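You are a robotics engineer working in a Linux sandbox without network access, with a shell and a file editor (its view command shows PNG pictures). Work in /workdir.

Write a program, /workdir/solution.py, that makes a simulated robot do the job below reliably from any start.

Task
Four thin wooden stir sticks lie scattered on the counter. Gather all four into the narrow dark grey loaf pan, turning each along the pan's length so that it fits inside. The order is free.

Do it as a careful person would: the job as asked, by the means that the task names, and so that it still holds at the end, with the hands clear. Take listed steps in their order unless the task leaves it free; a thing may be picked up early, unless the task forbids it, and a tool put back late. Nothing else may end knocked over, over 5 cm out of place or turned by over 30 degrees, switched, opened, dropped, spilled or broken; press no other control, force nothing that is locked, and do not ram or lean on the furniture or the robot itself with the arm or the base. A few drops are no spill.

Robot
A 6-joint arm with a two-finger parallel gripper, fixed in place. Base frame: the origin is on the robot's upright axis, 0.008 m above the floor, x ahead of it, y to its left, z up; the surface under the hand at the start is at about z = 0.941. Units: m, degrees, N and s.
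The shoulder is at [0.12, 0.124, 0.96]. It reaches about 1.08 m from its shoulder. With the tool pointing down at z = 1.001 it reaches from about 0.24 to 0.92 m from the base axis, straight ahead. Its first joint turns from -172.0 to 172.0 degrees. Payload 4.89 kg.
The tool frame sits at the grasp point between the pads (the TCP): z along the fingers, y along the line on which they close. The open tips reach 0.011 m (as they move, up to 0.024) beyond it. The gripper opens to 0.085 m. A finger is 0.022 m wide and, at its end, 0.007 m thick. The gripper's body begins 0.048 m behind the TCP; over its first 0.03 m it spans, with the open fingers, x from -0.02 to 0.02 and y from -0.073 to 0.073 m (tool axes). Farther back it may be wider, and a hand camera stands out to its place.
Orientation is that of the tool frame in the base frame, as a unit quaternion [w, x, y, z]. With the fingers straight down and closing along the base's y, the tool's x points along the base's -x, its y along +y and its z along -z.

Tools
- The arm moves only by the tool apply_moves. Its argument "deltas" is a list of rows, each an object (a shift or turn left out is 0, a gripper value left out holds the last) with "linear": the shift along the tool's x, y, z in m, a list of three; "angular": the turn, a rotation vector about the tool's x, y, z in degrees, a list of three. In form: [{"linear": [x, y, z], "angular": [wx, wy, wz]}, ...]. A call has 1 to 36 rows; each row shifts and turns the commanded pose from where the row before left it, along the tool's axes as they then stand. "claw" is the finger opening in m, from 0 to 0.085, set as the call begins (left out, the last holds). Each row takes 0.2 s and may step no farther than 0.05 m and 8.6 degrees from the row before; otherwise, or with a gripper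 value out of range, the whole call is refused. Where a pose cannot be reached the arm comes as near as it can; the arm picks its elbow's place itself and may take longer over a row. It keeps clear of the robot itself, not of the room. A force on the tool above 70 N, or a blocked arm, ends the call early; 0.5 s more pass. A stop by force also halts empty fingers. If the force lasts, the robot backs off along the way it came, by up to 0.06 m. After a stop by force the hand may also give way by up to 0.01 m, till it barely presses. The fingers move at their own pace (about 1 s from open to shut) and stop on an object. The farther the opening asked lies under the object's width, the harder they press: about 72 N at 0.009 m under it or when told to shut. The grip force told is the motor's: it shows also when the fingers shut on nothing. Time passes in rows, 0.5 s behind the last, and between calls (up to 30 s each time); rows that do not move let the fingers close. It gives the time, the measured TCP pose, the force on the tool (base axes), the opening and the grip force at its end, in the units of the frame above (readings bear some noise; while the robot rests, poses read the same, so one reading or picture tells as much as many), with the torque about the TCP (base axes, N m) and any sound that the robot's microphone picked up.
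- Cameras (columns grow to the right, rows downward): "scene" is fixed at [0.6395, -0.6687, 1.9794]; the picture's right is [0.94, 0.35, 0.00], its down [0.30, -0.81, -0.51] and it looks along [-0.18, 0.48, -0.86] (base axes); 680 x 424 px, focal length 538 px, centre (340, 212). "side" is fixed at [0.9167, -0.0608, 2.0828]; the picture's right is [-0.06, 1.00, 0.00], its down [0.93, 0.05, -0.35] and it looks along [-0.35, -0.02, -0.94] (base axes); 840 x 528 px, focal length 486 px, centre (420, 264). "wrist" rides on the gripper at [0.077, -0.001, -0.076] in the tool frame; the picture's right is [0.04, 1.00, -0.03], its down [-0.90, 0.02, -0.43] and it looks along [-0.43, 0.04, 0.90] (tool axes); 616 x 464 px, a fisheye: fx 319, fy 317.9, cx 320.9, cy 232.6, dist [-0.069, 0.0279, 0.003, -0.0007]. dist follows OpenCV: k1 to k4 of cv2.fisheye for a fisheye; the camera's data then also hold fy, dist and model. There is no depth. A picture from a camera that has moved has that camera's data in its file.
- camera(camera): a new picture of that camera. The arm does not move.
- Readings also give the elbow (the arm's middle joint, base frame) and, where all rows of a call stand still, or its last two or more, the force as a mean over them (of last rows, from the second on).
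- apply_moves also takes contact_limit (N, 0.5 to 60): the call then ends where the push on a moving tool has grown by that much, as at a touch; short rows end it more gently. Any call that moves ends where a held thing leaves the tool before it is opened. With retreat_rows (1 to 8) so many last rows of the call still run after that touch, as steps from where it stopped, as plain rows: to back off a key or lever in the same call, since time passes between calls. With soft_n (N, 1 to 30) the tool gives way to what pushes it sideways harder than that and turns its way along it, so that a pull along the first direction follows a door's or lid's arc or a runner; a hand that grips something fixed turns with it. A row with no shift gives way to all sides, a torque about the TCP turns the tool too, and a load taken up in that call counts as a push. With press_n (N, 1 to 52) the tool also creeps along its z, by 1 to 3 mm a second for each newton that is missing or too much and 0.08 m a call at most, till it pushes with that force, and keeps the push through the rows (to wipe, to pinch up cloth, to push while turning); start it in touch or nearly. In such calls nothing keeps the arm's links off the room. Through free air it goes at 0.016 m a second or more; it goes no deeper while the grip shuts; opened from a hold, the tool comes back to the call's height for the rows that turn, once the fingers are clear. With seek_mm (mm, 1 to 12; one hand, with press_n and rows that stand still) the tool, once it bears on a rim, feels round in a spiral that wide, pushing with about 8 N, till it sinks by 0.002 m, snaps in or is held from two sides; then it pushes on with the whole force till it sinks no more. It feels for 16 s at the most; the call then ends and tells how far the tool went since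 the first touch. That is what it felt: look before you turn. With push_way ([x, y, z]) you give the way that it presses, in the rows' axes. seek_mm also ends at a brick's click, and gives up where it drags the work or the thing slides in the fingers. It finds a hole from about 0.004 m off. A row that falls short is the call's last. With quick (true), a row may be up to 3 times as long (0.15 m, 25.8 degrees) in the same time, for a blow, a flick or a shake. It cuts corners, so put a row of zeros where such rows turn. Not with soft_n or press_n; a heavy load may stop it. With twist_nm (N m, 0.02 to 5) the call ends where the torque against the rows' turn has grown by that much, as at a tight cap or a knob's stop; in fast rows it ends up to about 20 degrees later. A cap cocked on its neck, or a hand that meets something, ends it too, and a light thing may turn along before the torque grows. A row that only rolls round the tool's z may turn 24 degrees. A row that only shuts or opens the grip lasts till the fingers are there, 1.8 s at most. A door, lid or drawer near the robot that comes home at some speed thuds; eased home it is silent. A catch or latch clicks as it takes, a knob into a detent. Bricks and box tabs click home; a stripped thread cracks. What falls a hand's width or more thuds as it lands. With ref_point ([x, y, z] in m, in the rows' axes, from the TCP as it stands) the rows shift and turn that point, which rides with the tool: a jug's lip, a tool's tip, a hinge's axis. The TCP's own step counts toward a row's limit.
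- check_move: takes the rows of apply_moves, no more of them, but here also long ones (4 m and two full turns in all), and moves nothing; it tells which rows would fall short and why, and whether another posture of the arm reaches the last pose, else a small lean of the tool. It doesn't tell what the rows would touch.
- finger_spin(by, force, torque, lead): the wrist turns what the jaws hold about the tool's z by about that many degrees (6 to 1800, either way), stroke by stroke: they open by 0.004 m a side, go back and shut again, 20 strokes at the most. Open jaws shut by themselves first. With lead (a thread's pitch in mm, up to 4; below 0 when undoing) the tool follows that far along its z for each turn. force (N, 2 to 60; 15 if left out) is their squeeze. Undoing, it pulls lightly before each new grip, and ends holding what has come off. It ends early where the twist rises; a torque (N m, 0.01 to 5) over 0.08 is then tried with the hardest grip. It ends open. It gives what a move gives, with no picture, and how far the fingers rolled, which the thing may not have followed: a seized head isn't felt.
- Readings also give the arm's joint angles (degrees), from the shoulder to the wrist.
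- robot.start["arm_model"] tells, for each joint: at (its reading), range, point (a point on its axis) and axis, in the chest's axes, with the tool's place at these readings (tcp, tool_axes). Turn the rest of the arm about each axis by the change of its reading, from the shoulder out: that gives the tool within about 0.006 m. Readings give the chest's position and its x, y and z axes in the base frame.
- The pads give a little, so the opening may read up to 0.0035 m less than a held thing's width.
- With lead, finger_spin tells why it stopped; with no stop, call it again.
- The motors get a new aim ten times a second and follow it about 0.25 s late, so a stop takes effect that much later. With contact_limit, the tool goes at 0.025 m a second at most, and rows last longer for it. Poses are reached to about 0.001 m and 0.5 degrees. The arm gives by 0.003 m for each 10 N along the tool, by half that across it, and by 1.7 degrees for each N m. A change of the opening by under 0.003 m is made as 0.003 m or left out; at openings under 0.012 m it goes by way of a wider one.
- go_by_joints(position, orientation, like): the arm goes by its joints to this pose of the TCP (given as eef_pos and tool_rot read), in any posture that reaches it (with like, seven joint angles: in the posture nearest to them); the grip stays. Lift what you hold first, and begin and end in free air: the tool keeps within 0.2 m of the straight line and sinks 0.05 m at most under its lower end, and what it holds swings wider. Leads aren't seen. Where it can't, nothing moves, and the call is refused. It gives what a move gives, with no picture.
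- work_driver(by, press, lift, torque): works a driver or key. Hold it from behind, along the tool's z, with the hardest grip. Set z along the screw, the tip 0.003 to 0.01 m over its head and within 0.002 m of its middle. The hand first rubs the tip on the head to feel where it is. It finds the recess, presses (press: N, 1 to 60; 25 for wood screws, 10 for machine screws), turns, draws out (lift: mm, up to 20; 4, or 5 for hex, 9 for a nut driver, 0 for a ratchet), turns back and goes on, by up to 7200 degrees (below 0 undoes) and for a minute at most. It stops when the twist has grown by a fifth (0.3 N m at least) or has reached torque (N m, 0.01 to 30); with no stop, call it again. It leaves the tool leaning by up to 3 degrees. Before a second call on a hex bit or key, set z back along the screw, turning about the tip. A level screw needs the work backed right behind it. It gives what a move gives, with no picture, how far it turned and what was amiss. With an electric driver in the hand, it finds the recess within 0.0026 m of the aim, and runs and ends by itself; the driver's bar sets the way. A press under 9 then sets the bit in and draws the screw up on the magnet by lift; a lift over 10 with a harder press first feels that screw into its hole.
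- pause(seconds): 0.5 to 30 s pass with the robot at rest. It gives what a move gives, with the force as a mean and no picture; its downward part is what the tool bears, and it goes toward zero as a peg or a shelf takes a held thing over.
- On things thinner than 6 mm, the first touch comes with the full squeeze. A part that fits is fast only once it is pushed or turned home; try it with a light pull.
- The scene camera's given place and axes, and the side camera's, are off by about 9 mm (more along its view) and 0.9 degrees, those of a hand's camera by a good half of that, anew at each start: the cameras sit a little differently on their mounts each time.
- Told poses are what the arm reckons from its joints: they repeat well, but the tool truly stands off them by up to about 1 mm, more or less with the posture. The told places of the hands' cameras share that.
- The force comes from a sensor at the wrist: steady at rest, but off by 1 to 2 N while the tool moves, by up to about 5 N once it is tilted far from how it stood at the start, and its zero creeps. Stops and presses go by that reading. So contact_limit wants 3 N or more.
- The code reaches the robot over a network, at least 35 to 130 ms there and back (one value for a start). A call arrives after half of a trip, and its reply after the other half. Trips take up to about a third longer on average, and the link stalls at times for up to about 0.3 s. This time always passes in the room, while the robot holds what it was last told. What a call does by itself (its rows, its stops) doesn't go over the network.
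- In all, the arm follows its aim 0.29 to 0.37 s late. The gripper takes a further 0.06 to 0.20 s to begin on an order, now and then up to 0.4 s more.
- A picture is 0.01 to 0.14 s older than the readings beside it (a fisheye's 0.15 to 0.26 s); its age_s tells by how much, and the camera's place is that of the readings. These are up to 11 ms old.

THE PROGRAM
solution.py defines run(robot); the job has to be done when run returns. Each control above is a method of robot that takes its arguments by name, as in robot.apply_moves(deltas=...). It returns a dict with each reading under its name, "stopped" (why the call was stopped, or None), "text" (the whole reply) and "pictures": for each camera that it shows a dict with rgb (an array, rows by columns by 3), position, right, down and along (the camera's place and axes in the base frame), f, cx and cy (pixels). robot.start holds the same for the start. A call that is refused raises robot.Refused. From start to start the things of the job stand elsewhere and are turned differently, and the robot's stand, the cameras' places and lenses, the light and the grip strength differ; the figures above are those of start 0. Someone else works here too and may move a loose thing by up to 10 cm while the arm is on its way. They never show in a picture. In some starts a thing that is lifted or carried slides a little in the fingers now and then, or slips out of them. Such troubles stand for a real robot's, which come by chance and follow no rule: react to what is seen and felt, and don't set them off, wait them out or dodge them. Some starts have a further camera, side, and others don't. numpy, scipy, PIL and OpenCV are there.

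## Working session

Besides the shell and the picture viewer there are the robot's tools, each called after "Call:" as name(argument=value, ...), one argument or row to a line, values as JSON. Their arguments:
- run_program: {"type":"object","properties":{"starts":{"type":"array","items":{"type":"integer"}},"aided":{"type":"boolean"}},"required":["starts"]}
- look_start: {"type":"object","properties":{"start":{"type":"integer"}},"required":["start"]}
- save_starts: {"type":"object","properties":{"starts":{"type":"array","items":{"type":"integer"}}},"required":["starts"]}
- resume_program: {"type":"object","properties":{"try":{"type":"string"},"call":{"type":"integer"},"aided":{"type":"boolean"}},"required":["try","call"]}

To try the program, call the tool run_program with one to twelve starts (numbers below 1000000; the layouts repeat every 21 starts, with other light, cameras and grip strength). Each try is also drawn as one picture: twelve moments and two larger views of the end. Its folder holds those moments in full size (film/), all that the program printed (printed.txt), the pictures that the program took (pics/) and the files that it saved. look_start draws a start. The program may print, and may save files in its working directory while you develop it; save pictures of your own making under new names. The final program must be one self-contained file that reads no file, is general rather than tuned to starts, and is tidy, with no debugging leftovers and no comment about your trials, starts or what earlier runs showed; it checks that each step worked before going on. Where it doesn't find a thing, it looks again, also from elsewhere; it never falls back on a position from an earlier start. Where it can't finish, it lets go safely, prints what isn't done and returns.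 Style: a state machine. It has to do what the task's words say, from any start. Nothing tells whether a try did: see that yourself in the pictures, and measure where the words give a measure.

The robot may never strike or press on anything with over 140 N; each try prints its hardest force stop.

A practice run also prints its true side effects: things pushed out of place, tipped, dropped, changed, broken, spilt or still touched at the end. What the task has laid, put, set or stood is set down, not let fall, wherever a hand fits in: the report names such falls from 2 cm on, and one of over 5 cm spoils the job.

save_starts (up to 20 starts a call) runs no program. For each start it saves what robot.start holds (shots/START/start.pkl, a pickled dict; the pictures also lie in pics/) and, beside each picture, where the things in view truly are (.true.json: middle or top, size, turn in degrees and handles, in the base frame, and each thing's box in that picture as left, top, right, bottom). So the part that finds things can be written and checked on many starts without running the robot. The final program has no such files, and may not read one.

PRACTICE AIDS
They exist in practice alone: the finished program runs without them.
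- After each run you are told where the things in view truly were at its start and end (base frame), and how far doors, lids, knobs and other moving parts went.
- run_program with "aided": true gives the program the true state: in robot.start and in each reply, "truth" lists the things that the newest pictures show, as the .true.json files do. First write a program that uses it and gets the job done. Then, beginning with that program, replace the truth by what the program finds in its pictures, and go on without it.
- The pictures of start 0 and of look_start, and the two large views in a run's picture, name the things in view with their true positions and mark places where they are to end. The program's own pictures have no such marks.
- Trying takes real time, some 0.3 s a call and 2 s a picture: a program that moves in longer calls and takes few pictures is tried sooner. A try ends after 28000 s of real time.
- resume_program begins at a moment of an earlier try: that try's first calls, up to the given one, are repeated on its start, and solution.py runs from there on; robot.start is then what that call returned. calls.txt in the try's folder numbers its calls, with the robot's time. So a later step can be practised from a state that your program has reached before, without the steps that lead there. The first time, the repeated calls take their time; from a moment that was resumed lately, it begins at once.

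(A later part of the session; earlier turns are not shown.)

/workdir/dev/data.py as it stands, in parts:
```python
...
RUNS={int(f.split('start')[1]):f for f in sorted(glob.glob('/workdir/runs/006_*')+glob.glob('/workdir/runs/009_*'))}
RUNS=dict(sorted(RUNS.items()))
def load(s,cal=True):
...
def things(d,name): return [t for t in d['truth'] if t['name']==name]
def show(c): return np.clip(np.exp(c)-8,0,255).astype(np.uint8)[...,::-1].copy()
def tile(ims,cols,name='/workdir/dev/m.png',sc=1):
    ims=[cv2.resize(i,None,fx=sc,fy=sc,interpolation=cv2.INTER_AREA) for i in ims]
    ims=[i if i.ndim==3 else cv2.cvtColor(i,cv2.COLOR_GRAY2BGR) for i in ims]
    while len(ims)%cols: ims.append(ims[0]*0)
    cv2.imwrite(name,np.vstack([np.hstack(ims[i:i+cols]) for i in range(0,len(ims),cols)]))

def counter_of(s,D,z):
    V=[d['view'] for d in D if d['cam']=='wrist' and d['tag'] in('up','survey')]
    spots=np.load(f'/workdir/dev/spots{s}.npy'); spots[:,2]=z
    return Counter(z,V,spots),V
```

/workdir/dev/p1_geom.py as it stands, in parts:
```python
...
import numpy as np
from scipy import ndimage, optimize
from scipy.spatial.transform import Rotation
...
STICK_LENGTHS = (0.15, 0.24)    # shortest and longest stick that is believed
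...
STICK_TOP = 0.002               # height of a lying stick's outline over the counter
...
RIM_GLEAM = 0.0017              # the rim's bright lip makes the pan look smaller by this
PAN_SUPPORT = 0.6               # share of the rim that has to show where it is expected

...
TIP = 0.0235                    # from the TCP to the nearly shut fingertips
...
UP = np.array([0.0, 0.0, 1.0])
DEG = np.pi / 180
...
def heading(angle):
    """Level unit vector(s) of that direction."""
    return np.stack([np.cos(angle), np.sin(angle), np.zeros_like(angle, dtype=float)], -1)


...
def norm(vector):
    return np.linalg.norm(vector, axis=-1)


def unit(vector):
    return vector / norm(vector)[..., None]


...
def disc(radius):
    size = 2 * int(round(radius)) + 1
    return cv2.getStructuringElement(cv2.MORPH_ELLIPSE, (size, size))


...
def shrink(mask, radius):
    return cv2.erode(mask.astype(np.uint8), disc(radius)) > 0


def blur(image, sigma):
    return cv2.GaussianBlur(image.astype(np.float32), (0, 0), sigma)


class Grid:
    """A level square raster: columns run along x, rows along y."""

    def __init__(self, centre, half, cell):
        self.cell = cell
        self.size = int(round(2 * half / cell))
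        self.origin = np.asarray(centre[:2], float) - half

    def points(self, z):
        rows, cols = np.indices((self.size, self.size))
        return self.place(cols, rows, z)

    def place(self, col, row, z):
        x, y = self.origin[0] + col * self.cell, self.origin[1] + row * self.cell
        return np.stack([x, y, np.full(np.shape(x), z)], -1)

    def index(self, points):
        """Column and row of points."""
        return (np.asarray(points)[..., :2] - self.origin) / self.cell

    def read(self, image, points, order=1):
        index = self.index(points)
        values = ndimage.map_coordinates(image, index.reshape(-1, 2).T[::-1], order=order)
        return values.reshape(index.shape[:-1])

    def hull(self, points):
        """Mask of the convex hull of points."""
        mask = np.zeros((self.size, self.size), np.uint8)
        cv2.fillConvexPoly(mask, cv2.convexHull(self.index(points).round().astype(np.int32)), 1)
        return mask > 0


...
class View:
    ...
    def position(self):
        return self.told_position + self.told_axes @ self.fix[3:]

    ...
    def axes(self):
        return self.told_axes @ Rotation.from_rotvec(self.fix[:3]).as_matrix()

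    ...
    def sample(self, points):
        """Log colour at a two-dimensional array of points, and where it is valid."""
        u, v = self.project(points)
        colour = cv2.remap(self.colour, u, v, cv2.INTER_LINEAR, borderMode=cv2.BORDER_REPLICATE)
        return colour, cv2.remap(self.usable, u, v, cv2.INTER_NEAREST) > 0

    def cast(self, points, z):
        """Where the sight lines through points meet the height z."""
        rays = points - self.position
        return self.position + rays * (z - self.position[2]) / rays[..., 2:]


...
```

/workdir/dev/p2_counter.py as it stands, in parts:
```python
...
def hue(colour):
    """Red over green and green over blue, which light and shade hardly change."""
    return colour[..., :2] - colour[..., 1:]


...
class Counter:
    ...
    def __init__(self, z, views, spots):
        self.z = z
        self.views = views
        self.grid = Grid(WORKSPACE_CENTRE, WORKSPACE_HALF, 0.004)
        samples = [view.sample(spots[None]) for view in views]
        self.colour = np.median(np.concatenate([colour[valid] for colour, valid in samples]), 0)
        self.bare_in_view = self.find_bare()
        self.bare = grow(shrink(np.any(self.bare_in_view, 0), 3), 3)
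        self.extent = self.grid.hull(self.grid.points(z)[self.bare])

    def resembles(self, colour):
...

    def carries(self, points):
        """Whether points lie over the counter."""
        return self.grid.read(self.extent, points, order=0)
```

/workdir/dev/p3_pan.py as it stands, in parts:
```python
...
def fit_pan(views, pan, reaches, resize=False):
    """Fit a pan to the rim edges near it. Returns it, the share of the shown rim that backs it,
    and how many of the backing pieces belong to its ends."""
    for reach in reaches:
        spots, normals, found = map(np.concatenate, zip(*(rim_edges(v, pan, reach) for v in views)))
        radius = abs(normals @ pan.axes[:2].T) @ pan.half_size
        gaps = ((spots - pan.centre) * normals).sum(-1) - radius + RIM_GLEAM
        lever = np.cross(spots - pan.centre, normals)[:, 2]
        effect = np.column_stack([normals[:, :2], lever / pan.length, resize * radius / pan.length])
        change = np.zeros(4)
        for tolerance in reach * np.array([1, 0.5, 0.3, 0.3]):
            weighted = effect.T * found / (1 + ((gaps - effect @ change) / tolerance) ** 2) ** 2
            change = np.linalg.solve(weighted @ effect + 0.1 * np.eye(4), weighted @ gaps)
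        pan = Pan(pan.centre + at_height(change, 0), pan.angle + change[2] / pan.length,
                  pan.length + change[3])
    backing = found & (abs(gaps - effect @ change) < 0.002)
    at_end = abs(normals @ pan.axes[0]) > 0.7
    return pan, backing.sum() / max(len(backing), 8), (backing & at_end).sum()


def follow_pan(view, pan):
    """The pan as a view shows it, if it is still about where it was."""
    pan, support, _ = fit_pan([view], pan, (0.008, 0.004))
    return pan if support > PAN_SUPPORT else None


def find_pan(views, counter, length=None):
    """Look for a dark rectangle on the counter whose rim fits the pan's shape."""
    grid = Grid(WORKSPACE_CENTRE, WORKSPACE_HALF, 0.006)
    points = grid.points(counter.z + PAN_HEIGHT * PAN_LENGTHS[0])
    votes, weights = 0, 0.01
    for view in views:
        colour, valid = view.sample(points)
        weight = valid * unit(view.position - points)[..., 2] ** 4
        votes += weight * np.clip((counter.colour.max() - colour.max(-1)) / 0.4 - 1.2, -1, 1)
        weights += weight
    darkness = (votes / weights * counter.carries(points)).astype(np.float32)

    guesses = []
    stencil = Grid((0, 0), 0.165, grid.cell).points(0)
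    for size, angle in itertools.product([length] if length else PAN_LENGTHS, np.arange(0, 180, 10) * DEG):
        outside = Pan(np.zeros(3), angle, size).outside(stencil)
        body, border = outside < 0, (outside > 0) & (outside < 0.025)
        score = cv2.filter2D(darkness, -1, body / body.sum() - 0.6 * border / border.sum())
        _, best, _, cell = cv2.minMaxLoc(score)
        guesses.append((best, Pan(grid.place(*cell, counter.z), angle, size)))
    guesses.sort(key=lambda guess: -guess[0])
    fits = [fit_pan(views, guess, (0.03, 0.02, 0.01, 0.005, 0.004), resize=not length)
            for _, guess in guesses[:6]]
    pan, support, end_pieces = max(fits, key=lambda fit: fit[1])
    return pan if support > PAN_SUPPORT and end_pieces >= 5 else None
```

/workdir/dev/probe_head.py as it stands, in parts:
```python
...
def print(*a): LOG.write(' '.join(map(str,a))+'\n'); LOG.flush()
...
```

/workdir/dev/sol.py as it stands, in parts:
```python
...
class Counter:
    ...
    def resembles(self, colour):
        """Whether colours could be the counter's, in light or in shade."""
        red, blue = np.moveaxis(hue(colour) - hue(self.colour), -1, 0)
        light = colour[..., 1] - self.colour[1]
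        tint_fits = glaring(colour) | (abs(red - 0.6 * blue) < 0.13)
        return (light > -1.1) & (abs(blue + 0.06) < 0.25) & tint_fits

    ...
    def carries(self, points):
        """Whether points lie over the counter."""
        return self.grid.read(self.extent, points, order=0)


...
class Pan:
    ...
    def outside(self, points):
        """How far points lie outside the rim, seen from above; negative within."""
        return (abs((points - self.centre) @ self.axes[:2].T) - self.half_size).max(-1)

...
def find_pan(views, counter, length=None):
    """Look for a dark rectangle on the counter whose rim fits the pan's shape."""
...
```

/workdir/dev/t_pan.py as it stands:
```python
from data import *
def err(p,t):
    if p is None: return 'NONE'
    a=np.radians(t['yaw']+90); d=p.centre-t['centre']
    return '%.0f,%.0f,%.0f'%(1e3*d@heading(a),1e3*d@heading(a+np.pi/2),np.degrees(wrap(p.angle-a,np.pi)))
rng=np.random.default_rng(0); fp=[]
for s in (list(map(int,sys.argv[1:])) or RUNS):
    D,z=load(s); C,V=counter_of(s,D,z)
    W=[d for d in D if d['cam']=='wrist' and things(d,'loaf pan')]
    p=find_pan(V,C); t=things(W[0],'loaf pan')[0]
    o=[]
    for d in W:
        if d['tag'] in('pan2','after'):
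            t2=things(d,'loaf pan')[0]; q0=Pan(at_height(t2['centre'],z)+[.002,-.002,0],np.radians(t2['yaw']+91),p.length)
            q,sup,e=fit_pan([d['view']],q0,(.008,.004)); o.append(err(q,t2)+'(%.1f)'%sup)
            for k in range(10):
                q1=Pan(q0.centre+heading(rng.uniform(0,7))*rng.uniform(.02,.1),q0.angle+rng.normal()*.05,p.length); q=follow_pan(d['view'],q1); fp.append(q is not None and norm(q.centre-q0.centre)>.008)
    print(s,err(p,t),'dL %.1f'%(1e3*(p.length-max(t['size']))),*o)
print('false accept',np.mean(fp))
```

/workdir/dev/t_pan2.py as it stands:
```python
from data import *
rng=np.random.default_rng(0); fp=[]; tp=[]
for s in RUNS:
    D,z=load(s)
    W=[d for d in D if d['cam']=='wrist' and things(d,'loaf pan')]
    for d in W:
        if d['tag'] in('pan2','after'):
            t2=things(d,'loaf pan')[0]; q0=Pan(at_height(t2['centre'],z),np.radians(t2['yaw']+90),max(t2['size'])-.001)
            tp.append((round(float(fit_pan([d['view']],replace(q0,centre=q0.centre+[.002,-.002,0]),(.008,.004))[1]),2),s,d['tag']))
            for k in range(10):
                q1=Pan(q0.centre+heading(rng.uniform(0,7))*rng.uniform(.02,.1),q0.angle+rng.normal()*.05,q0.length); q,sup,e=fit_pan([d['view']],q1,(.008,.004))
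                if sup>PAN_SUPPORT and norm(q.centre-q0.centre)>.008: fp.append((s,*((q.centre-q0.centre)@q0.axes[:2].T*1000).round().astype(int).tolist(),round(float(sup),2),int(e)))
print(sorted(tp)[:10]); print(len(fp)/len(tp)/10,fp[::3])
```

```bash
cd /workdir/dev; python - <<'E'
s=open('p3_pan.py').read()
a=s.index("    backing = found &"); b=s.index("def find_pan")
s=s[:a]+'''    backing = found & (abs(gaps - effect @ change) < 0.002)
    side = np.round(normals @ pan.axes[1])
    return pan, np.array([backing[side == s].mean() if (side == s).sum() > 2 else np.nan for s in (-1, 0, 1)])


def follow_pan(view, pan):
    """The pan as a view shows it, if it is still about where it was."""
    pan, support = fit_pan([view], pan, (0.008, 0.004))
    return pan if (support > PAN_SUPPORT).sum() >= max(2, np.isfinite(support).sum()) else None


'''+s[b:]
s=s.replace('''Returns it, the share of the shown rim that backs it,
    and how many of the backing pieces belong to its ends."""''','''Returns it and, for its right side, its ends and its
    left side, the share of the rim that backs it (NaN where no view shows that part)."""''')
a=s.index("    pan, support, end_pieces")
s=s[:a]+'''    fits = [(pan, support) for pan, support in fits if (support > PAN_SUPPORT).all()]
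    return max(fits, key=lambda fit: fit[1].sum())[0] if fits else None


'''
open('p3_pan.py','w').write(s)
s=open('t_pan2.py').read()
s=s.replace("(round(float(fit_pan([d['view']],replace(q0,centre=q0.centre+[.002,-.002,0]),(.008,.004))[1]),2)","(round(float(np.nanmin(fit_pan([d['view']],replace(q0,centre=q0.centre+[.002,-.002,0]),(.008,.004))[1])),2)")
a=s.index("; q,sup,e=fit_pan"); b=s.index("print(sorted")
s=s[:a]+'''; q=follow_pan(d['view'],q1)
                if q and norm(q.centre-q0.centre)>.008: fp.append((s,*((q.centre-q0.centre)@q0.axes[:2].T*1000).round().astype(int).tolist()))
'''+s[b:]
open('t_pan2.py','w').write(s)
E
sed -i 's/^PAN_SUPPORT = 0.6 /PAN_SUPPORT = 0.45/' p1_geom.py; python t_pan2.py
cat > p4_sticks.py <<'E'
# ---------------------------------------------------------------- the sticks

@dataclass
class Stick:
    ends: np.ndarray            # two points
    free: np.ndarray            # per end: whether it shows, rather than running out of sight

    @property
    def middle(self):
        return self.ends.mean(0)

    @property
    def direction(self):
        return unit(self.ends[1] - self.ends[0])

    @property
    def length(self):
        return norm(self.ends[1] - self.ends[0])

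    def along(self, points):
        return (points - self.middle) @ self.direction

    def beside(self, points):
        return (points - self.middle) @ np.cross(UP, self.direction)

    def overlaps(self, other, tolerance=0.008):
        """Whether both could be stretches of one and the same stick."""
        longer, shorter = (self, other) if self.length > other.length else (other, self)
        return (abs(longer.beside(shorter.ends)).max() < tolerance
                and abs(longer.along(shorter.middle)) < (longer.length + shorter.length) / 2)

    def completed(self, length):
        """The whole stick, with what is missing of that length added at the hidden ends."""
        hidden = ~self.free
        missing = max(length - self.length, 0) * hidden / max(hidden.sum(), 1)
        return Stick(self.ends + np.outer(missing * (-1, 1), self.direction), self.free)


def woodiness(colour):
    """Red over blue: higher on the sticks than on the counter or in the pan."""
    return colour[..., 0] - colour[..., 2]


def trace_stick(view, guess, counter):
    """Follow a thin wooden line on the counter near a guess, as far as the view shows it."""
    along, across = np.arange(-250, 251) / 1000, np.arange(-22, 23) / 1000
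    stick = guess
    for _ in range(3):
        middle, direction = stick.middle, stick.direction
        left = np.cross(UP, direction)
        colour, valid = view.sample(middle + along[:, None, None] * direction + across[:, None] * left)
        colour = ndimage.gaussian_filter(colour, (1.5, 1, 0))
        wood = woodiness(colour)
        ridge = wood[:, 8:-8] - np.maximum(wood[:, :-16], wood[:, 16:])
        ridge *= valid[:, :-16] & valid[:, 16:]
        strength = ridge[:, 11:18].max(1)
        known = (abs(along) < stick.length / 2) & valid[:, 14] & valid[:, 30]
        if known.sum() < 30 or np.median(strength[known]) < 0.08:
            return None
        contrast = np.median(strength[known])
        # The stick goes on while it is woodier than its plainer side.
        standing_out = wood[:, 20:25].max(1) - np.minimum(wood[:, 14], wood[:, 30])
        present = ndimage.binary_opening((strength > 0.3 * contrast) & (standing_out > 0.5 * contrast), iterations=3)
        runs = ndimage.label(ndimage.binary_closing(present, iterations=8))[0]
        body = runs == np.bincount(runs[known], runs[known] > 0).argmax()
        if not runs[body].any() or body.sum() < 40:
            return None
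        weights = np.clip(ridge[body, 8:-8] - 0.3 * contrast, 1e-6, None)
        offsets = weights @ across[16:-16] / weights.sum(1)
        line = np.polyfit(along[body], offsets, 1, w=np.sqrt(weights.sum(1)))
        span = along[body][[0, -1]]
        first, last = np.flatnonzero(body)[[0, -1]]
        beyond = np.clip([first - np.arange(3, 9), last + np.arange(3, 9)], 0, len(along) - 1)
        clear = valid[:, [14, 22, 30]].all(1) & counter.resembles(colour[:, 22]) & (standing_out < 0.5 * contrast)
        stick = Stick(middle + np.outer(span, direction) + np.outer(np.polyval(line, span), left),
                      clear[beyond].mean(1) > 0.6)
    flanks = colour[body][:, [12, 32]]
    on_counter = counter.resembles(flanks).all(1) & (abs(flanks[:, 0] - flanks[:, 1]).max(1) < 0.25)
    return stick if on_counter.mean() > 0.5 else None


def sticks_in_view(view, counter):
    """The stretches of stick that one view shows on the counter."""
    grid = Grid(view.position, min(2 * (view.position[2] - counter.z), 0.6), 0.002)
    z = counter.z + STICK_TOP
    colour, valid = view.sample(grid.points(z))
    thin = cv2.morphologyEx(blur(woodiness(colour), 0.8), cv2.MORPH_TOPHAT, disc(4)) > 0.1
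    amid_counter = blur(counter.resembles(colour), 4) > 0.5
    mask = thin & amid_counter & shrink(valid, 2) & counter.carries(grid.points(z))
    lines = cv2.HoughLinesP(mask.astype(np.uint8), 1, DEG, 20, minLineLength=25, maxLineGap=3)
    found = []
    for line in [] if lines is None else lines.reshape(-1, 2, 2):
        guess = Stick(grid.place(*line.T, z), np.zeros(2, bool))
        if not any(guess.overlaps(stick) for stick in found):
            stick = trace_stick(view, guess, counter)
            if stick and not any(stick.overlaps(other) for other in found):
                found.append(stick)
    return [stick for stick in found if 0.06 < stick.length < STICK_LENGTHS[1]]


def find_sticks(views, counter):
    """The sticks on which at least two views agree, the best attested first."""
    groups = []
    sightings = [stick for view in views for stick in sticks_in_view(view, counter)]
    for stick in sorted(sightings, key=lambda stick: -stick.length):
        group = next((group for group in groups if group[0].overlaps(stick, 0.006)), None)
        groups.append([stick]) if group is None else group.append(stick)
    sticks = []
    for group in sorted(groups, key=len, reverse=True):
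        whole = [stick for stick in group if stick.free.all() and stick.length > STICK_LENGTHS[0]]
        if len(group) >= 2 and group[0].length > 0.1:
            sticks.append(whole[len(whole) // 2] if whole else group[0])
    return sticks


E
cat > t_st.py <<'E'
from data import *
def true(t):
    c=np.array(t['centre']); d=heading(np.radians(t['yaw']+90))*max(t['size'])/2; return Stick(np.array([c-d,c+d]),np.ones(2,bool))
def desc(s,T):
    m=[t for t in T if t.overlaps(s)]
    if not m: return 'FALSE(%.2f,%.2f L%.2f)'%(*s.middle[:2],s.length)
    t=m[0]; e=(abs(t.along(s.ends))-t.length/2)*1e3
    return '[%.0f%s %.0f%s|%.0f]'%(e[0],'' if s.free[0] else '?',e[1],'' if s.free[1] else '?',1e3*t.beside(s.middle))
if __name__=='__main__':
  for s in (list(map(int,sys.argv[2:])) or RUNS):
    D,z=load(s); C,V=counter_of(s,D,z)
    T=[true(t) for d in D if d['tag'] in('s','survey') for t in things(d,'stir stick')]
    if sys.argv[1]=='survey':
        t0=time.time(); S=find_sticks(V,C); print(s,'%.1fs'%(time.time()-t0),*[desc(x,T) for x in S])
    elif sys.argv[1]=='each':
        for v in V: print(s,*[desc(x,T) for x in sticks_in_view(v,C)])
    else:
        o=[]
        for d in D:
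            if d['tag']==sys.argv[1] and d['cam']=='wrist':
                T=[true(t) for t in things(d,'stir stick')]; S=sorted(sticks_in_view(d['view'],C),key=lambda x:norm(x.middle[:2]-d['view'].tool[0][:2]))
                o.append(' '.join([desc(x,T) for x in S[:1]]+[desc(x,T) for x in S[1:] if 'FALSE' in desc(x,T)]) or 'NONE')
        print(s,' ; '.join(o))
E
python t_st.py survey; python t_st.py over
```

```text
[(0.5, 0, 'pan2'), (0.5, 13, 'pan2'), (0.67, 5, 'after'), (0.67, 6, 'after'), (0.71, 12, 'after'), (0.8, 1, 'pan2'), (0.8, 2, 'pan2'), (0.8, 4, 'after'), (0.8, 4, 'after'), (0.8, 4, 'after')]
0.05416666666666666 [(0, 47, 0), (0, 36, -1), (1, 67, 0), (2, 54, -1), (3, 43, 1), (3, 46, -1), (3, -74, 7), (4, 79, 0), (4, 65, 1), (5, 63, -4), (6, -45, 1), (8, -56, 0), (9, 31, 4), (9, 57, 0), (9, -38, 2), (10, -73, 0), (13, -37, -4), (14, 50, -2), (16, 25, 0), (17, -60, 0), (17, -48, 0), (19, 52, 1)]
0 0.7s [-0 -1|-0] [0 -1|-0] [-1 0|-0] [-0 -2|-1]
1 0.6s [-0 0|-1] [-0 0|-1] [-1 1|-0] [0 -2|-0]
2 0.5s [-2 -1|1] [-1 -1?|0] [-2 0|-0] [-1 0|-1]
3 0.7s [1 -0?|-0] [-0 -2|4] [1 -0|0] [0 -1|1]
4 0.5s [-1 -0|0] [-0 -1|-0] [-1 0|1] [-1 -2|0]
5 0.7s [0 -2|-1] [-2 1|1] [-1 1|-0] [0 -0|0]
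6 0.6s [-1 1?|-1] [0 -1|1] [1 -3|1] [-1 0|1]
8 0.5s [-1 -1|0] [-0 -2|0] [-0 -2|2] [1 -1?|1]
9 0.6s [-1 8?|-2] [0 -0|-0] [-2 -0|1] [-1 -0|-0]
10 0.5s [2 7?|-1] [-0 -1|1] [0 -1|0] [-1 -0|-2]
12 0.7s [-1 1|0] [-1 1|-1] [1 -2|1] [-1 0|1]
13 0.5s [4 -4|-2] [-1 -4|-2] [1 -1|1] [-2 1|2]
14 0.6s [8 1|-0] [-1 -0|0] [-1 0|1] [-1 -0|-1]
16 0.5s [-0 -1|-0] [-2 1|-1] [-1 0|-1]
17 0.9s [1 -1|-0] [1 -1|-1] [-1 1|1] [2 -0|-0]
19 0.6s [-1 0|-1] [-2 4?|0] [-1 1|-0] [-3 1|-1]
0 [-1 -0|-1] ; [-1 -0|-1] ; [-1 0|1] ; [-1 0|-0] ; [-1 -0|0] ; [0 -1|-1]
1 [-0 0|-0] ; [-1 1|-1] ; [-1 1|0] ; [0 -0|-0] FALSE(0.93,0.18 L0.07) ; [-0 8|-1]
2 [-2 1|-1] ; [-2 1?|-0] ; [-2 1|-1] ; [-1 0|-0]
3 [-0 -1|-1] FALSE(0.05,-0.47 L0.13) ; [0 11?|-0] ; FALSE(0.26,-0.18 L0.11) ; [0 -65?|1] FALSE(0.26,-0.18 L0.12) ; FALSE(0.52,-0.08 L0.21) ; [-1 -0|-0]
4 [-1 0|-0] ; [-1 -0|0] ; [-0 -1|1] ; [-0 -1|0]
5 [-2 0|-0] ; [0 -0|-1] ; [-1 1?|-0] ; [-2 1|0] ; [2 -2|-1] ; [2 -2|-1]
6 [-0 -1|0] ; [-1 -2?|-0] ; [-0 -1|0] ; [-1 0|-0]
8 [0 -2|-0] ; [-0 -1|-0] FALSE(0.22,-0.28 L0.09) ; [0 -1?|0] ; [-1 -1|1] ; [-1 -1|2]
9 [-0 -1|-1] ; [0 -0|-1] ; [-1 4?|-1] ; [-1 1|-0] ; [-2 -0|-1] ; [-0 -1|-0]
10 [1 0|-2] ; [0 3?|-1] ; [-0 -1|0] FALSE(0.56,-0.11 L0.14) ; [0 -0|-1] ; [0 -1|-1]
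12 [-2 2|-1] ; [-1 1|-1] FALSE(0.69,0.08 L0.11) ; [-0 0|0] ; [-0 -1|-0] ; [1 -1|1]
13 [-0 -1|-1] ; [-2 3?|-0] ; [-2 1|-0] ; [-1 -0|0] ; [-1 1?|-1] ; [-1 2?|-0] ; [-1 1?|-0] ; [-1 2?|-0]
14 [-1 0|-2] ; [3 0|-1] ; [-1 -0|-1] ; [-1 -1|-0]
16 [-1 -0|-1] ; [-1 -0|-1] ; [-1 0|-1] ; [-2 1|-1] ; [-1 -1|-0] ; [-1 -0|-1]
17 [-0 0|-1] ; [-1 1|-1] ; [-1 1|-1] ; [0 1|-0] ; [-1 -29?|1]
19 [-2 2|-1] FALSE(0.13,-0.48 L0.16) FALSE(0.12,-0.38 L0.12) ; [1 -1|-1] FALSE(0.13,-0.48 L0.16) FALSE(0.12,-0.38 L0.12) ; [-1 3?|-0] ; [-1 4?|-1] ; [-0 0|-1] ; [-1 1|-1]
```

```bash
cd /workdir/dev
python t_st.py hover; python t_st.py touch
cat > t_st2.py <<'E'
from t_st import *
ims=[]
for a in sys.argv[1:]:
    s,tag,k=a.split(':'); s=int(s); D,z=load(s); C,V=counter_of(s,D,z)
    d=[d for d in D if d['cam']=='wrist' and d['tag']==tag][int(k)]; v=d['view']
    G=Grid(v.tool[0],.25,.001); c,ok=v.sample(G.points(z+.002)); im=show(c); im[~ok]//=2
    for x in sticks_in_view(v,C):
        for e,f in zip(x.ends,x.free): cv2.circle(im,tuple(G.index(e).round().astype(int).tolist()),7,(0,255,0) if f else (255,0,0),1)
    ims.append(im)
tile(ims,3)
E
python t_st2.py 1:over:4 3:over:1 3:over:2 3:over:4 19:over:0 10:over:2
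```

```text
0 [-8? 0|-2] ; [-0 0|-1] ; [-0 1|1] ; [-1 2|-1] ; [-1 2|0] ; [1 -2|-1]
1 [-1 1|-0] ; [0 1?|-1] ; [-1 1?|0] ; [-0 0|-1] FALSE(0.96,0.16 L0.15) FALSE(0.46,0.07 L0.07) ; [-1 18?|-1]
2 [-2 1|-1] ; [-1 14?|-0] ; [-2 1|-0] ; [-2 1|-1] FALSE(1.00,0.04 L0.13)
3 [-0 1|-1] FALSE(0.06,-0.37 L0.08) ; NONE ; [-3? 0|-0] ; NONE ; [0 -10?|0] ; [-1 1|-0]
4 [-1 -0|-0] ; [-0 0|-0] ; [-1 -0|0] ; [-0 -1|1]
5 [-0 0|-0] ; [-0 0|-1] ; [-1 2?|-0] ; [-2 2|0] ; [2 -2|-1] ; [2 -2|-1]
6 [-0 0|-1] ; [-1 9?|-0] ; [1 -1|-0] ; [-0 0|-1]
8 [0 -2|-1] ; [1 -1|-1] ; [1 -1?|0] ; [-2 1|1] ; [-1 -0|2]
9 [0 -0|-1] ; [-1 1|-1] ; [-1 11?|-1] ; [-1 1|-0] ; [-0 0|-1] ; [0 -0|-0]
10 [1 0|-1] ; NONE ; [0 1|0] ; [0 1|-1] ; [1 -1|-1]
12 [-1 2|-1] ; [-1 3?|-1] ; [-0 0|-0] ; FALSE(0.87,0.24 L0.17) ; [1? -1|1]
13 [-0 1|-1] ; [-1 0?|-1] ; [-1 1|-0] ; [-1 1|-0] ; [-1 5|-1] ; [-1 4|-1] ; [-1 4|-1] ; [-1 4|-1]
14 [-1 0|-2] ; [-39? 0|-1] FALSE(0.16,-0.25 L0.11) ; [-1 0|-1] ; [-0 -1|-1]
16 [-1 0|-1] ; [-0 0|-1] ; [-2 1|-1] ; [-1 0|-1] ; [-14? -1|0] ; [-1 -1|-1]
17 [0 2|-1] ; [-0 2|-1] ; [0 2|-1] ; [0 2|-1] ; [-2 3|2]
19 [-1 29|-1] ; [29 -1|-2] ; [-2 4?|-0] ; [-1 3?|-1] FALSE(0.36,-0.18 L0.07) FALSE(0.64,-0.17 L0.11) ; [-1 2|-1] ; [-1 2|-1]
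0 [-23? 1|-2] ; [-1 2?|-1] ; [-1 2?|1] ; [-1 2?|-1] ; [-1 -3?|-0] ; [2 -1|-1]
1 [-85? 2?|-1] ; [-1 -44?|-1] ; [-49? -34?|-0] ; [0 -39?|-0] FALSE(0.95,0.17 L0.13) ; NONE
2 [-2 3|-1] ; [-2 24?|-0] ; [-2 3|-0] ; [-1 1|-0] FALSE(0.98,0.05 L0.09)
3 [-1 2|-1] ; [0 2?|-0] ; NONE ; NONE ; NONE ; [-0 2|-0] FALSE(0.58,-0.09 L0.09)
4 [-4? 1|-0] ; [-5? 2?|-0] ; [-4? 1|0] ; [-5? 1|1]
5 [-1? 2|-0] ; [0? 1|-1] ; [-0? 4?|-0] ; [-2 -8?|0] ; [3? -1|-1] ; [3? -2|-1]
6 [-0 -50?|-1] ; [-1 -39?|-0] ; [1 -71?|0] ; [-83? 1|-0]
8 [0 -46?|-1] ; [0 -48?|-1] ; [-60? -2|2] ; [-13? -57?|1] ; [-0 -33?|1]
9 [-0 1|-1] ; NONE ; [-1 2?|-1] ; [-1 2|-1] ; [2 -0|-1] ; [2 0|-0]
10 NONE ; NONE ; [-0 1|0] ; [0 1|-1] ; [1? -0|-1]
12 NONE ; [-1 3?|-1] ; [0 2|-0] ; [-27? -22?|0] ; [-17? -1|1]
13 NONE ; [-1 2?|-1] ; [-1 2|-0] ; [-1 2|-0] ; [0 5|-1] ; [-1 6|-1] ; [-0 6|-1] ; [-0 6|-0]
14 NONE ; [-40? 1|-1] ; [-1 -4?|-1] ; [-1 -0|-1]
16 [-1 0|-1] ; [-1 -0|-1] ; [-2 2|-1] ; [-1 1|-1] ; [-1 -72?|1] ; [-0 0|-0]
17 [0 3|-1] ; [0 -90?|-2] ; [0 3|-1] ; [0 4|-0] ; [-1 -9?|1]
19 [4 -1|-1] ; [-1 4|-2] ; [-1 5?|-0] ; [-1 5?|-1] ; [-0 3|-1] ; [-1 4|-1]
```

View /workdir/dev/m.png

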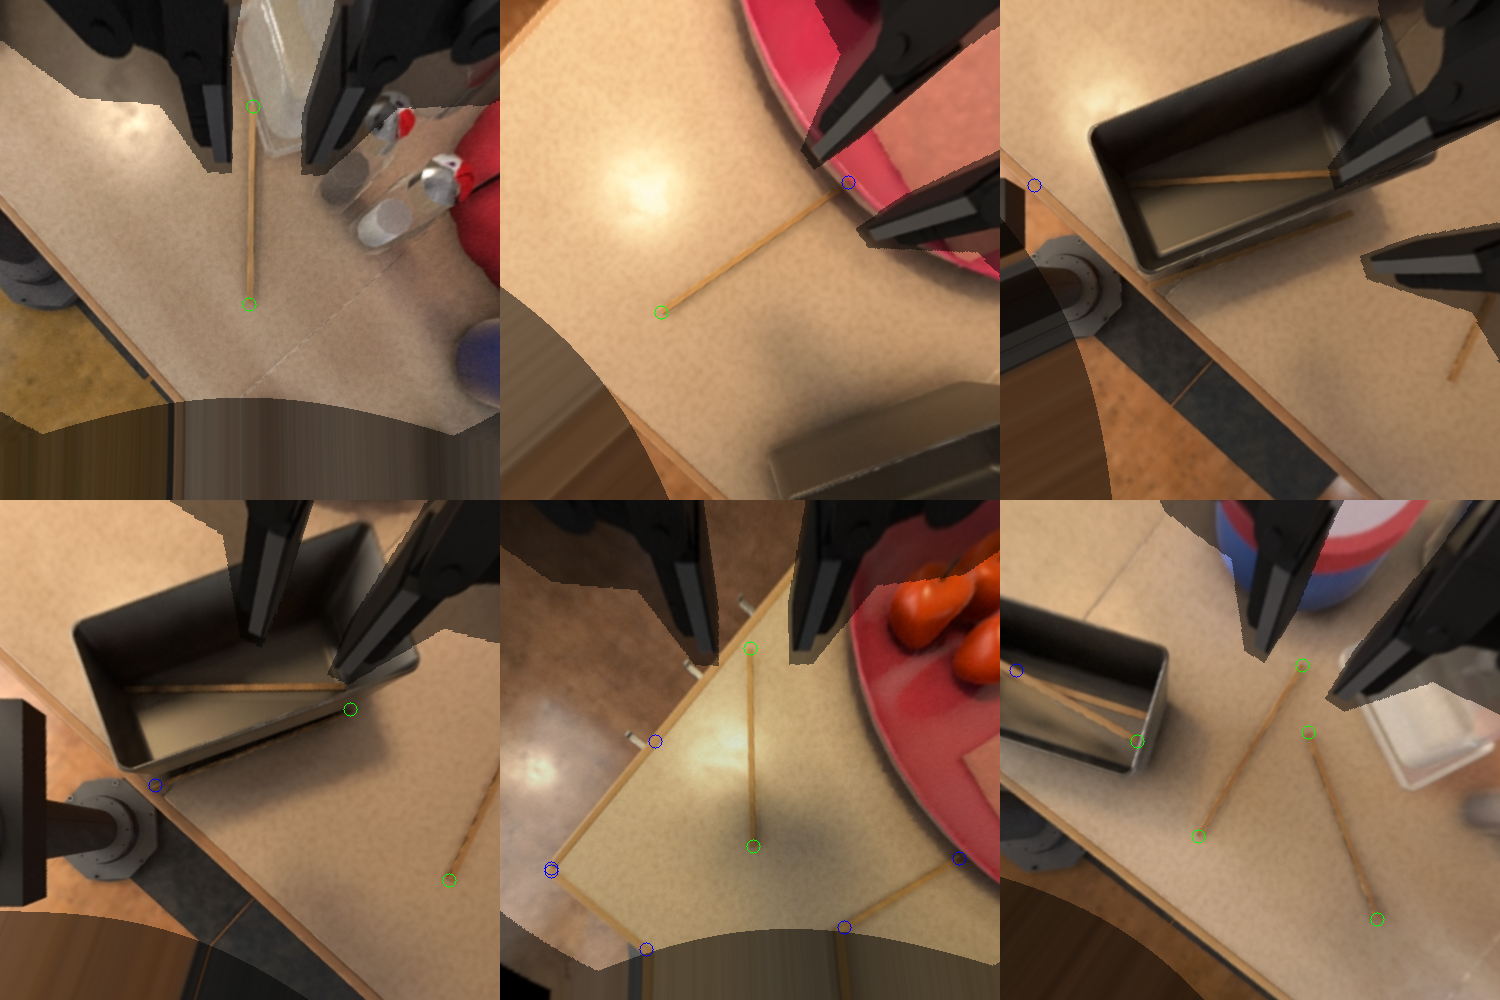

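```bash
cd /workdir/dev; python - <<'E'
s=open('p2_counter.py').read()
s=s.replace('''        self.extent = self.grid.hull(self.grid.points(z)[self.bare])
''','''        self.edge_distance = depth_within(self.grid.hull(self.grid.points(z)[self.bare]), self.grid)
''')
s=s.replace('''    def carries(self, points):
        """Whether points lie over the counter."""
        return self.grid.read(self.extent, points, order=0)
''','''    def carries(self, points, margin=0.0):
        """Whether points lie over the counter, farther than the margin from its edge."""
        return self.grid.read(self.edge_distance, points) > margin
''')
open('p2_counter.py','w').write(s)
s=open('p1_geom.py').read()
s=s.replace('''class Grid:
''','''def depth_within(mask, grid):
    """Distance of each cell of a mask from the mask's border."""
    return grid.cell * np.minimum(cv2.distanceTransform(mask.astype(np.uint8), cv2.DIST_L2, 5), grid.size)


class Grid:
''')
a=s.index("    def read(self"); b=s.index("    def hull")
s=s[:a]+'''    def cells(self, points):
        """Rows and columns of the cells nearest to points."""
        index = np.clip(self.index(points).round().astype(int), 0, self.size - 1)
        return index[..., 1], index[..., 0]

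    def read(self, image, points):
        return image[self.cells(points)]

'''+s[b:]
open('p1_geom.py','w').write(s)

s=open('p4_sticks.py').read()
a=s.index("def trace_stick"); 
s=s[:a]+'''def follow_line(view, guess, counter):
    """One refinement of a thin wooden line near a guess. Returns it, as far as the view shows it,
    and the share of it that has the counter on both sides."""
    along, across = np.arange(-250, 251) / 1000, np.arange(-16, 17) / 1000
    left = np.cross(UP, guess.direction)
    colour, valid = view.sample(guess.middle + along[:, None, None] * guess.direction + across[:, None] * left)
    colour = ndimage.gaussian_filter(colour, (1.5, 1, 0))
    centre, flanks = colour[:, 16], colour[:, [8, 24]]
    valid = valid[:, [10, 22]].all(1)
    wood = woodiness(colour)
    ridge = wood[:, 8:-8] - np.maximum(wood[:, :-16], wood[:, 16:])
    excess = wood[:, 14:19].max(1) - woodiness(flanks).min(1)

    known = valid & (abs(along) < guess.length / 2)
    if known.sum() < 30 or np.median(ridge[known].max(1)) < 0.08:
        return None, 0.0
    contrast = np.median(excess[known])
    redness = hue(centre)[:, 0]
    present = valid & (excess > contrast / 2) & (redness < np.median(redness[known]) + 0.2)
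    runs = ndimage.label(ndimage.binary_closing(ndimage.binary_opening(present, iterations=3), iterations=4))[0]
    body = np.flatnonzero((runs > 0) & (runs == np.bincount(runs[known], runs[known] > 0).argmax()))
    if len(body) < 40:
        return None, 0.0

    weights = np.clip(ridge[body] - 0.3 * contrast, 1e-6, None)
    line = np.polyfit(along[body], weights @ across[8:-8] / weights.sum(1), 1, w=np.sqrt(weights.sum(1)))
    span = along[body[[0, -1]]]
    ends = guess.middle + np.outer(span, guess.direction) + np.outer(np.polyval(line, span), left)
    beyond = np.clip([body[0] - np.arange(3, 9), body[-1] + np.arange(3, 9)], 0, len(along) - 1)
    free = (valid & counter.resembles(centre))[beyond].mean(1) > 0.6
    on_counter = counter.resembles(flanks).all(1) & (np.ptp(flanks, axis=1).max(1) < 0.3)
    return Stick(ends, free), on_counter[body].mean()


def trace_stick(view, stick, counter):
    """The stretch of stick that a view shows on the counter close to an expected one."""
    for _ in range(3):
        stick, on_counter = follow_line(view, stick, counter)
        if stick is None:
            return None
    return stick if on_counter > 0.35 and counter.carries(stick.ends, 0.03).any() else None


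def sticks_in_view(view, counter, pan):
    """All stretches of stick that one view shows on the counter, outside the pan."""
    grid = Grid(view.position, min(2 * (view.position[2] - counter.z), 0.6), 0.002)
    z = counter.z + STICK_TOP
    points = grid.points(z)
    colour, valid = view.sample(points)
    thin = cv2.morphologyEx(blur(woodiness(colour), 0.8), cv2.MORPH_TOPHAT, disc(4)) > 0.1
    mask = (thin & shrink(valid, 2) & (blur(counter.resembles(colour), 4) > 0.4)
            & counter.carries(points, 0.01) & (pan.outside(view.cast(points, pan.rim_z)) > 0))
    lines = cv2.HoughLinesP(mask.astype(np.uint8), 1, DEG, 20, minLineLength=25, maxLineGap=3)
    found = []
    for line in [] if lines is None else lines.reshape(-1, 2, 2):
        guess = Stick(grid.place(*line.T, z), np.zeros(2, bool))
        if not any(guess.overlaps(stick) for stick in found):
            stick = trace_stick(view, guess, counter)
            if stick and not any(stick.overlaps(other) for other in found):
                found.append(stick)
    return [stick for stick in found if 0.06 < stick.length < STICK_LENGTHS[1]]


def find_sticks(views, counter, pan):
    """The sticks on which at least two views agree, the best attested first."""
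    groups = []
    sightings = [stick for view in views for stick in sticks_in_view(view, counter, pan)]
    for stick in sorted(sightings, key=lambda stick: -stick.length):
        for group in groups:
            if group[0].overlaps(stick, 0.006):
                group.append(stick)
                break
        else:
            groups.append([stick])
    sticks = []
    for group in sorted(groups, key=len, reverse=True):
        whole = [stick for stick in group if stick.free.all() and stick.length > STICK_LENGTHS[0]]
        if len(group) >= 2 and group[0].length > 0.1:
            sticks.append(whole[len(whole) // 2] if whole else group[0])
    return sticks


def held_stick(view):
    """How far a held stick reaches ahead of the fingers (None if its end is out of the picture),
    and its tilt, which shows in that it seems to widen as it comes nearer to the camera."""
    tcp, axes, width = view.tool
    ahead, across = np.arange(0.018, 0.2, 0.0005), np.arange(-0.008, 0.00801, 0.0002)
    top = tcp + (TIP - 0.003) * axes[:, 2]
    colour, valid = view.sample(top + ahead[:, None, None] * axes[:, 0] + across[:, None] * axes[:, 1])
    core = abs(across) < width / 4
    last = len(ahead) - 1 - valid[::-1, core].all(1).argmax()
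    steps = norm(ndimage.gaussian_filter1d(colour[:last, core].mean(1), 1.5, axis=0, order=1))
    end = np.flatnonzero((steps > 0.03) & (steps == ndimage.maximum_filter1d(steps, 9)))
    last = end[0] if len(end) else last
    reach = ahead[last] if len(end) else None
    if last < 60:
        return reach, 0.0
    edges = norm(ndimage.gaussian_filter(colour[:last - 8], (3, 2, 0), order=(0, 1, 0)))
    widths = across[(edges * (across > 0.001)).argmax(1)] - across[(edges * (across < -0.001)).argmax(1)]
    slope, at_fingers = stats.siegelslopes(widths, ahead[:last - 8])
    camera = (view.position - top) @ axes
    return reach, np.arctan2(-camera[2] * slope, at_fingers + slope * camera[0])


'''
open('p4_sticks.py','w').write(s)
s=open('t_st.py').read()
s=s.replace("D,z=load(s); C,V=counter_of(s,D,z)","D,z=load(s); C,V=counter_of(s,D,z); P=find_pan(V,C)").replace("find_sticks(V,C)","find_sticks(V,C,P)").replace("sticks_in_view(v,C)","sticks_in_view(v,C,P)").replace("sticks_in_view(d['view'],C)","sticks_in_view(d['view'],C,P)")
s=s.replace("    return '[%.0f%s","    if abs(e).max()<3.5 and abs(t.beside(s.middle))<.0025: return 'ok'\n    return '[%.0f%s")
open('t_st.py','w').write(s)
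E
sed -i 's/from scipy import ndimage, optimize/from scipy import ndimage, optimize, stats/' p1_geom.py
for m in survey over hover touch; do echo $m; python t_st.py $m | grep -v '^[0-9]* \([0-9.]*s \)\?[ok; ]*$'; done
cat > t_held.py <<'E'
from t_st import *
for s in RUNS:
    D,z=load(s); o=[]
    for d in D:
        if d['tag'] in('lift','pan2') and d['read']['gripper_width']>.004 and d['read']['grasp_force']>1:
            v=d['view']; T=things(d,'stir stick'); tip=v.tool[0]+TIP*v.tool[1][:,2]
            if not T: continue
            t=min(T,key=lambda t:norm(t['centre']-tip))
            r,tilt=held_stick(v); e=(t['centre']-tip)@v.tool[1][:,0]+max(t['size'])/2
            o.append(('%.0f'%((r-e)*1e3) if r else '-(%.0f)'%(e*1e3))+'/%.0f/%d'%(tilt/DEG,abs(90-t['tilt'])))
    print(s,*o)
E
python t_held.py
```

```text
survey
2 0.6s [-2 5?|0] ok ok ok
3 0.8s [4 -3?|0] ok ok ok
8 0.7s ok ok ok [1 36?|1]
13 0.6s [4 -4|-2] [-1 -5|-2] ok ok
14 0.8s [7 1|-0] ok ok ok
over
0 ok FALSE(0.60,-0.37 L0.11) ; ok ; ok ; ok ; ok ; ok
1 ok ; ok ; ok ; ok ; [-1 11|-1]
2 ok ; [-2 5?|-0] ; ok ; ok
3 ok ; [-0 7?|-0] ; [-79? -1|1] ; [-1 -65?|1] ; ok ; ok FALSE(0.55,-0.06 L0.19) FALSE(0.53,0.07 L0.14)
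8 ok ; ok ; [0 38?|0] ; ok ; ok
12 ok ; ok ; ok ; ok ; [4 -1|1]
13 ok ; ok ; ok ; ok ; ok ; ok ; ok ; ok FALSE(0.68,0.21 L0.23)
14 ok ; [-38? -1|-1] ; ok ; ok
17 ok ; ok ; ok ; ok ; [-1 -29?|1]
19 ok FALSE(0.12,-0.38 L0.13) ; ok FALSE(0.12,-0.38 L0.13) ; ok ; [-2 4?|-1] ; ok ; ok
hover
0 [-9? -0|-2] ; ok ; ok ; ok ; ok ; ok
1 ok ; ok ; ok ; ok FALSE(0.95,0.17 L0.11) ; [-1 21|-1]
2 ok ; [-2 12?|-0] ; ok ; ok
3 ok FALSE(0.04,-0.38 L0.11) ; ok ; NONE ; NONE ; [-0 -11?|0] FALSE(0.25,-0.20 L0.11) ; ok FALSE(0.56,-0.07 L0.15)
5 ok ; ok ; ok ; ok ; ok ; ok FALSE(0.62,0.20 L0.20)
6 ok ; [-1 10?|-0] ; ok ; ok
8 ok ; ok ; [0 18?|-0] ; ok ; ok
12 ok ; ok ; ok ; FALSE(0.87,0.24 L0.16) ; ok
13 ok ; ok ; ok ; ok ; [-1 4|-1] ; ok ; [-1 4|-1] ; [-1 4|-1]
14 ok ; [-39? -0|-1] ; ok ; ok
19 ok ; ok ; ok FALSE(0.35,-0.19 L0.06) ; ok FALSE(0.35,-0.19 L0.07) ; ok ; ok
touch
0 [-24? 1|-2] ; ok ; ok ; ok ; [-2 -5?|-0] ; ok
1 [-1 -44?|-0] ; [-1 -53?|-1] ; [-2 -84?|-0] ; [0 -39?|-0] FALSE(0.95,0.17 L0.11) ; [-2 -87?|-1]
2 ok ; [-2 13?|-1] ; ok ; ok FALSE(0.99,0.05 L0.09)
3 ok ; ok ; NONE ; NONE ; NONE ; ok
4 [-4? 1|-0] ; [-5? 2?|-0] ; [-5? 2|0] ; [-4? -0|1]
5 ok ; ok ; [-1? 4?|-0] ; [-2 -8?|0] ; ok ; ok
6 [-0 -50?|-1] ; [-1 -42?|-1] ; [-0 -80?|-1] ; [-79? 1|-1]
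8 [0 -46?|-1] ; [0 -51?|-1] ; [1 -84?|0] ; [-13? -57?|1] ; [-0 -33?|1]
10 ok ; NONE ; ok ; ok ; ok
12 ok ; ok ; ok ; [-26? -23?|0] ; [-17? -1|1]
13 ok ; ok ; ok ; ok ; [-1 5|-1] ; [-0 5|-1] ; [-1 6|-1] ; [-1 6|-0]
14 [-10? 1|-2] ; [-38? 1|-1] ; [-1 -4?|-1] ; ok
17 ok ; [-0 -91?|-2] ; ok ; ok ; [-1 -9?|1]
19 ok ; ok ; [-2 5?|-0] ; [-1 4?|-1] ; ok ; ok
0 -(127)/-7/0 -(128)/-0/0 -0/0/0 -1/0/0 0/0/0 -0/0/0 0/0/0 -1/-0/0 -0/-31/0
1 -0/-8/0 0/0/0 -65/0/1 -0/-4/1 0/0/0 1/0/0 -1/0/0 -0/0/3 0/0/3
2 -1/0/0 -0/0/0 -67/0/16 -73/0/29 -52/0/0 -0/-2/1 -1/0/1 -0/9/1
3 0/0/0 0/-5/0 0/0/1 1/-0/1 -0/-0/0 0/0/0
4 -(107)/0/0 -(107)/0/0 -(108)/-0/0 -(108)/0/0 -(107)/0/0 -(107)/0/0 -(107)/0/0 -(108)/29/0
5 -69/0/0 -1/-0/0 -85/0/1 -2/0/0 -1/0/0 -1/-6/1 -3/-5/0 -0/25/0
6 1/0/0 0/17/0 -2/22/18 -68/0/33 0/0/0 1/-68/0 1/0/0 1/0/0
8 1/0/0 1/0/0 -1/-0/0 1/0/0 2/0/0 2/-10/0 0/0/0
9 -0/0/0 0/0/0 -6/15/19 -77/0/31 -1/0/0 1/-5/0 -1/0/0 0/-7/0
10 -0/-0/0 -1/0/0 0/-8/0 -1/0/1 -1/0/0 -0/0/0 -1/0/0 -1/-15/0
12 -1/-0/0 -1/0/0 -1/0/0 1/0/0 0/-16/0 -(139)/0/0 -(139)/-10/1
13 -1/0/3 0/0/0 -4/14/15 -77/0/30 -1/15/0 -0/0/0
14 -(125)/0/0 -(126)/-0/0 -1/0/0 -1/0/0 0/0/0 1/0/0 -2/0/0 0/19/0
16 -0/-8/0 -0/0/0 -1/0/0 -1/-0/0 -0/-0/0 0/8/0 -0/-0/0 -0/-37/0
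17 0/-0/0 -0/0/0 -1/6/0 0/0/0 -53/0/0 -1/-10/0 -1/0/0 -0/0/0
19 -1/-0/0 -1/0/0 -0/0/2 -0/0/2 -0/0/0 -1/0/0
```

```bash
cd /workdir/dev; cat > t_held2.py <<'E'
from t_st import *
ims=[]
for s in map(int,sys.argv[1:]):
    D,z=load(s); o=[]
    for d in D:
        if d['tag'] in('lift','pan2') and d['read']['gripper_width']>.004 and d['read']['grasp_force']>1:
            view=d['view']; tcp, axes, width = view.tool
            ahead, across = np.arange(0.0, 0.14, 0.0004), np.arange(-0.016, 0.01601, 0.0004)
            top = tcp + (TIP - 0.003) * axes[:, 2]
            colour, valid = view.sample(top + ahead[:, None, None] * axes[:, 0] + across[:, None] * axes[:, 1])
            im=show(colour); im[~valid]//=2; ims.append(im)
tile(ims,16)
E
python t_held2.py 2 5 6 16 17 4
```

```text
(no output)
```

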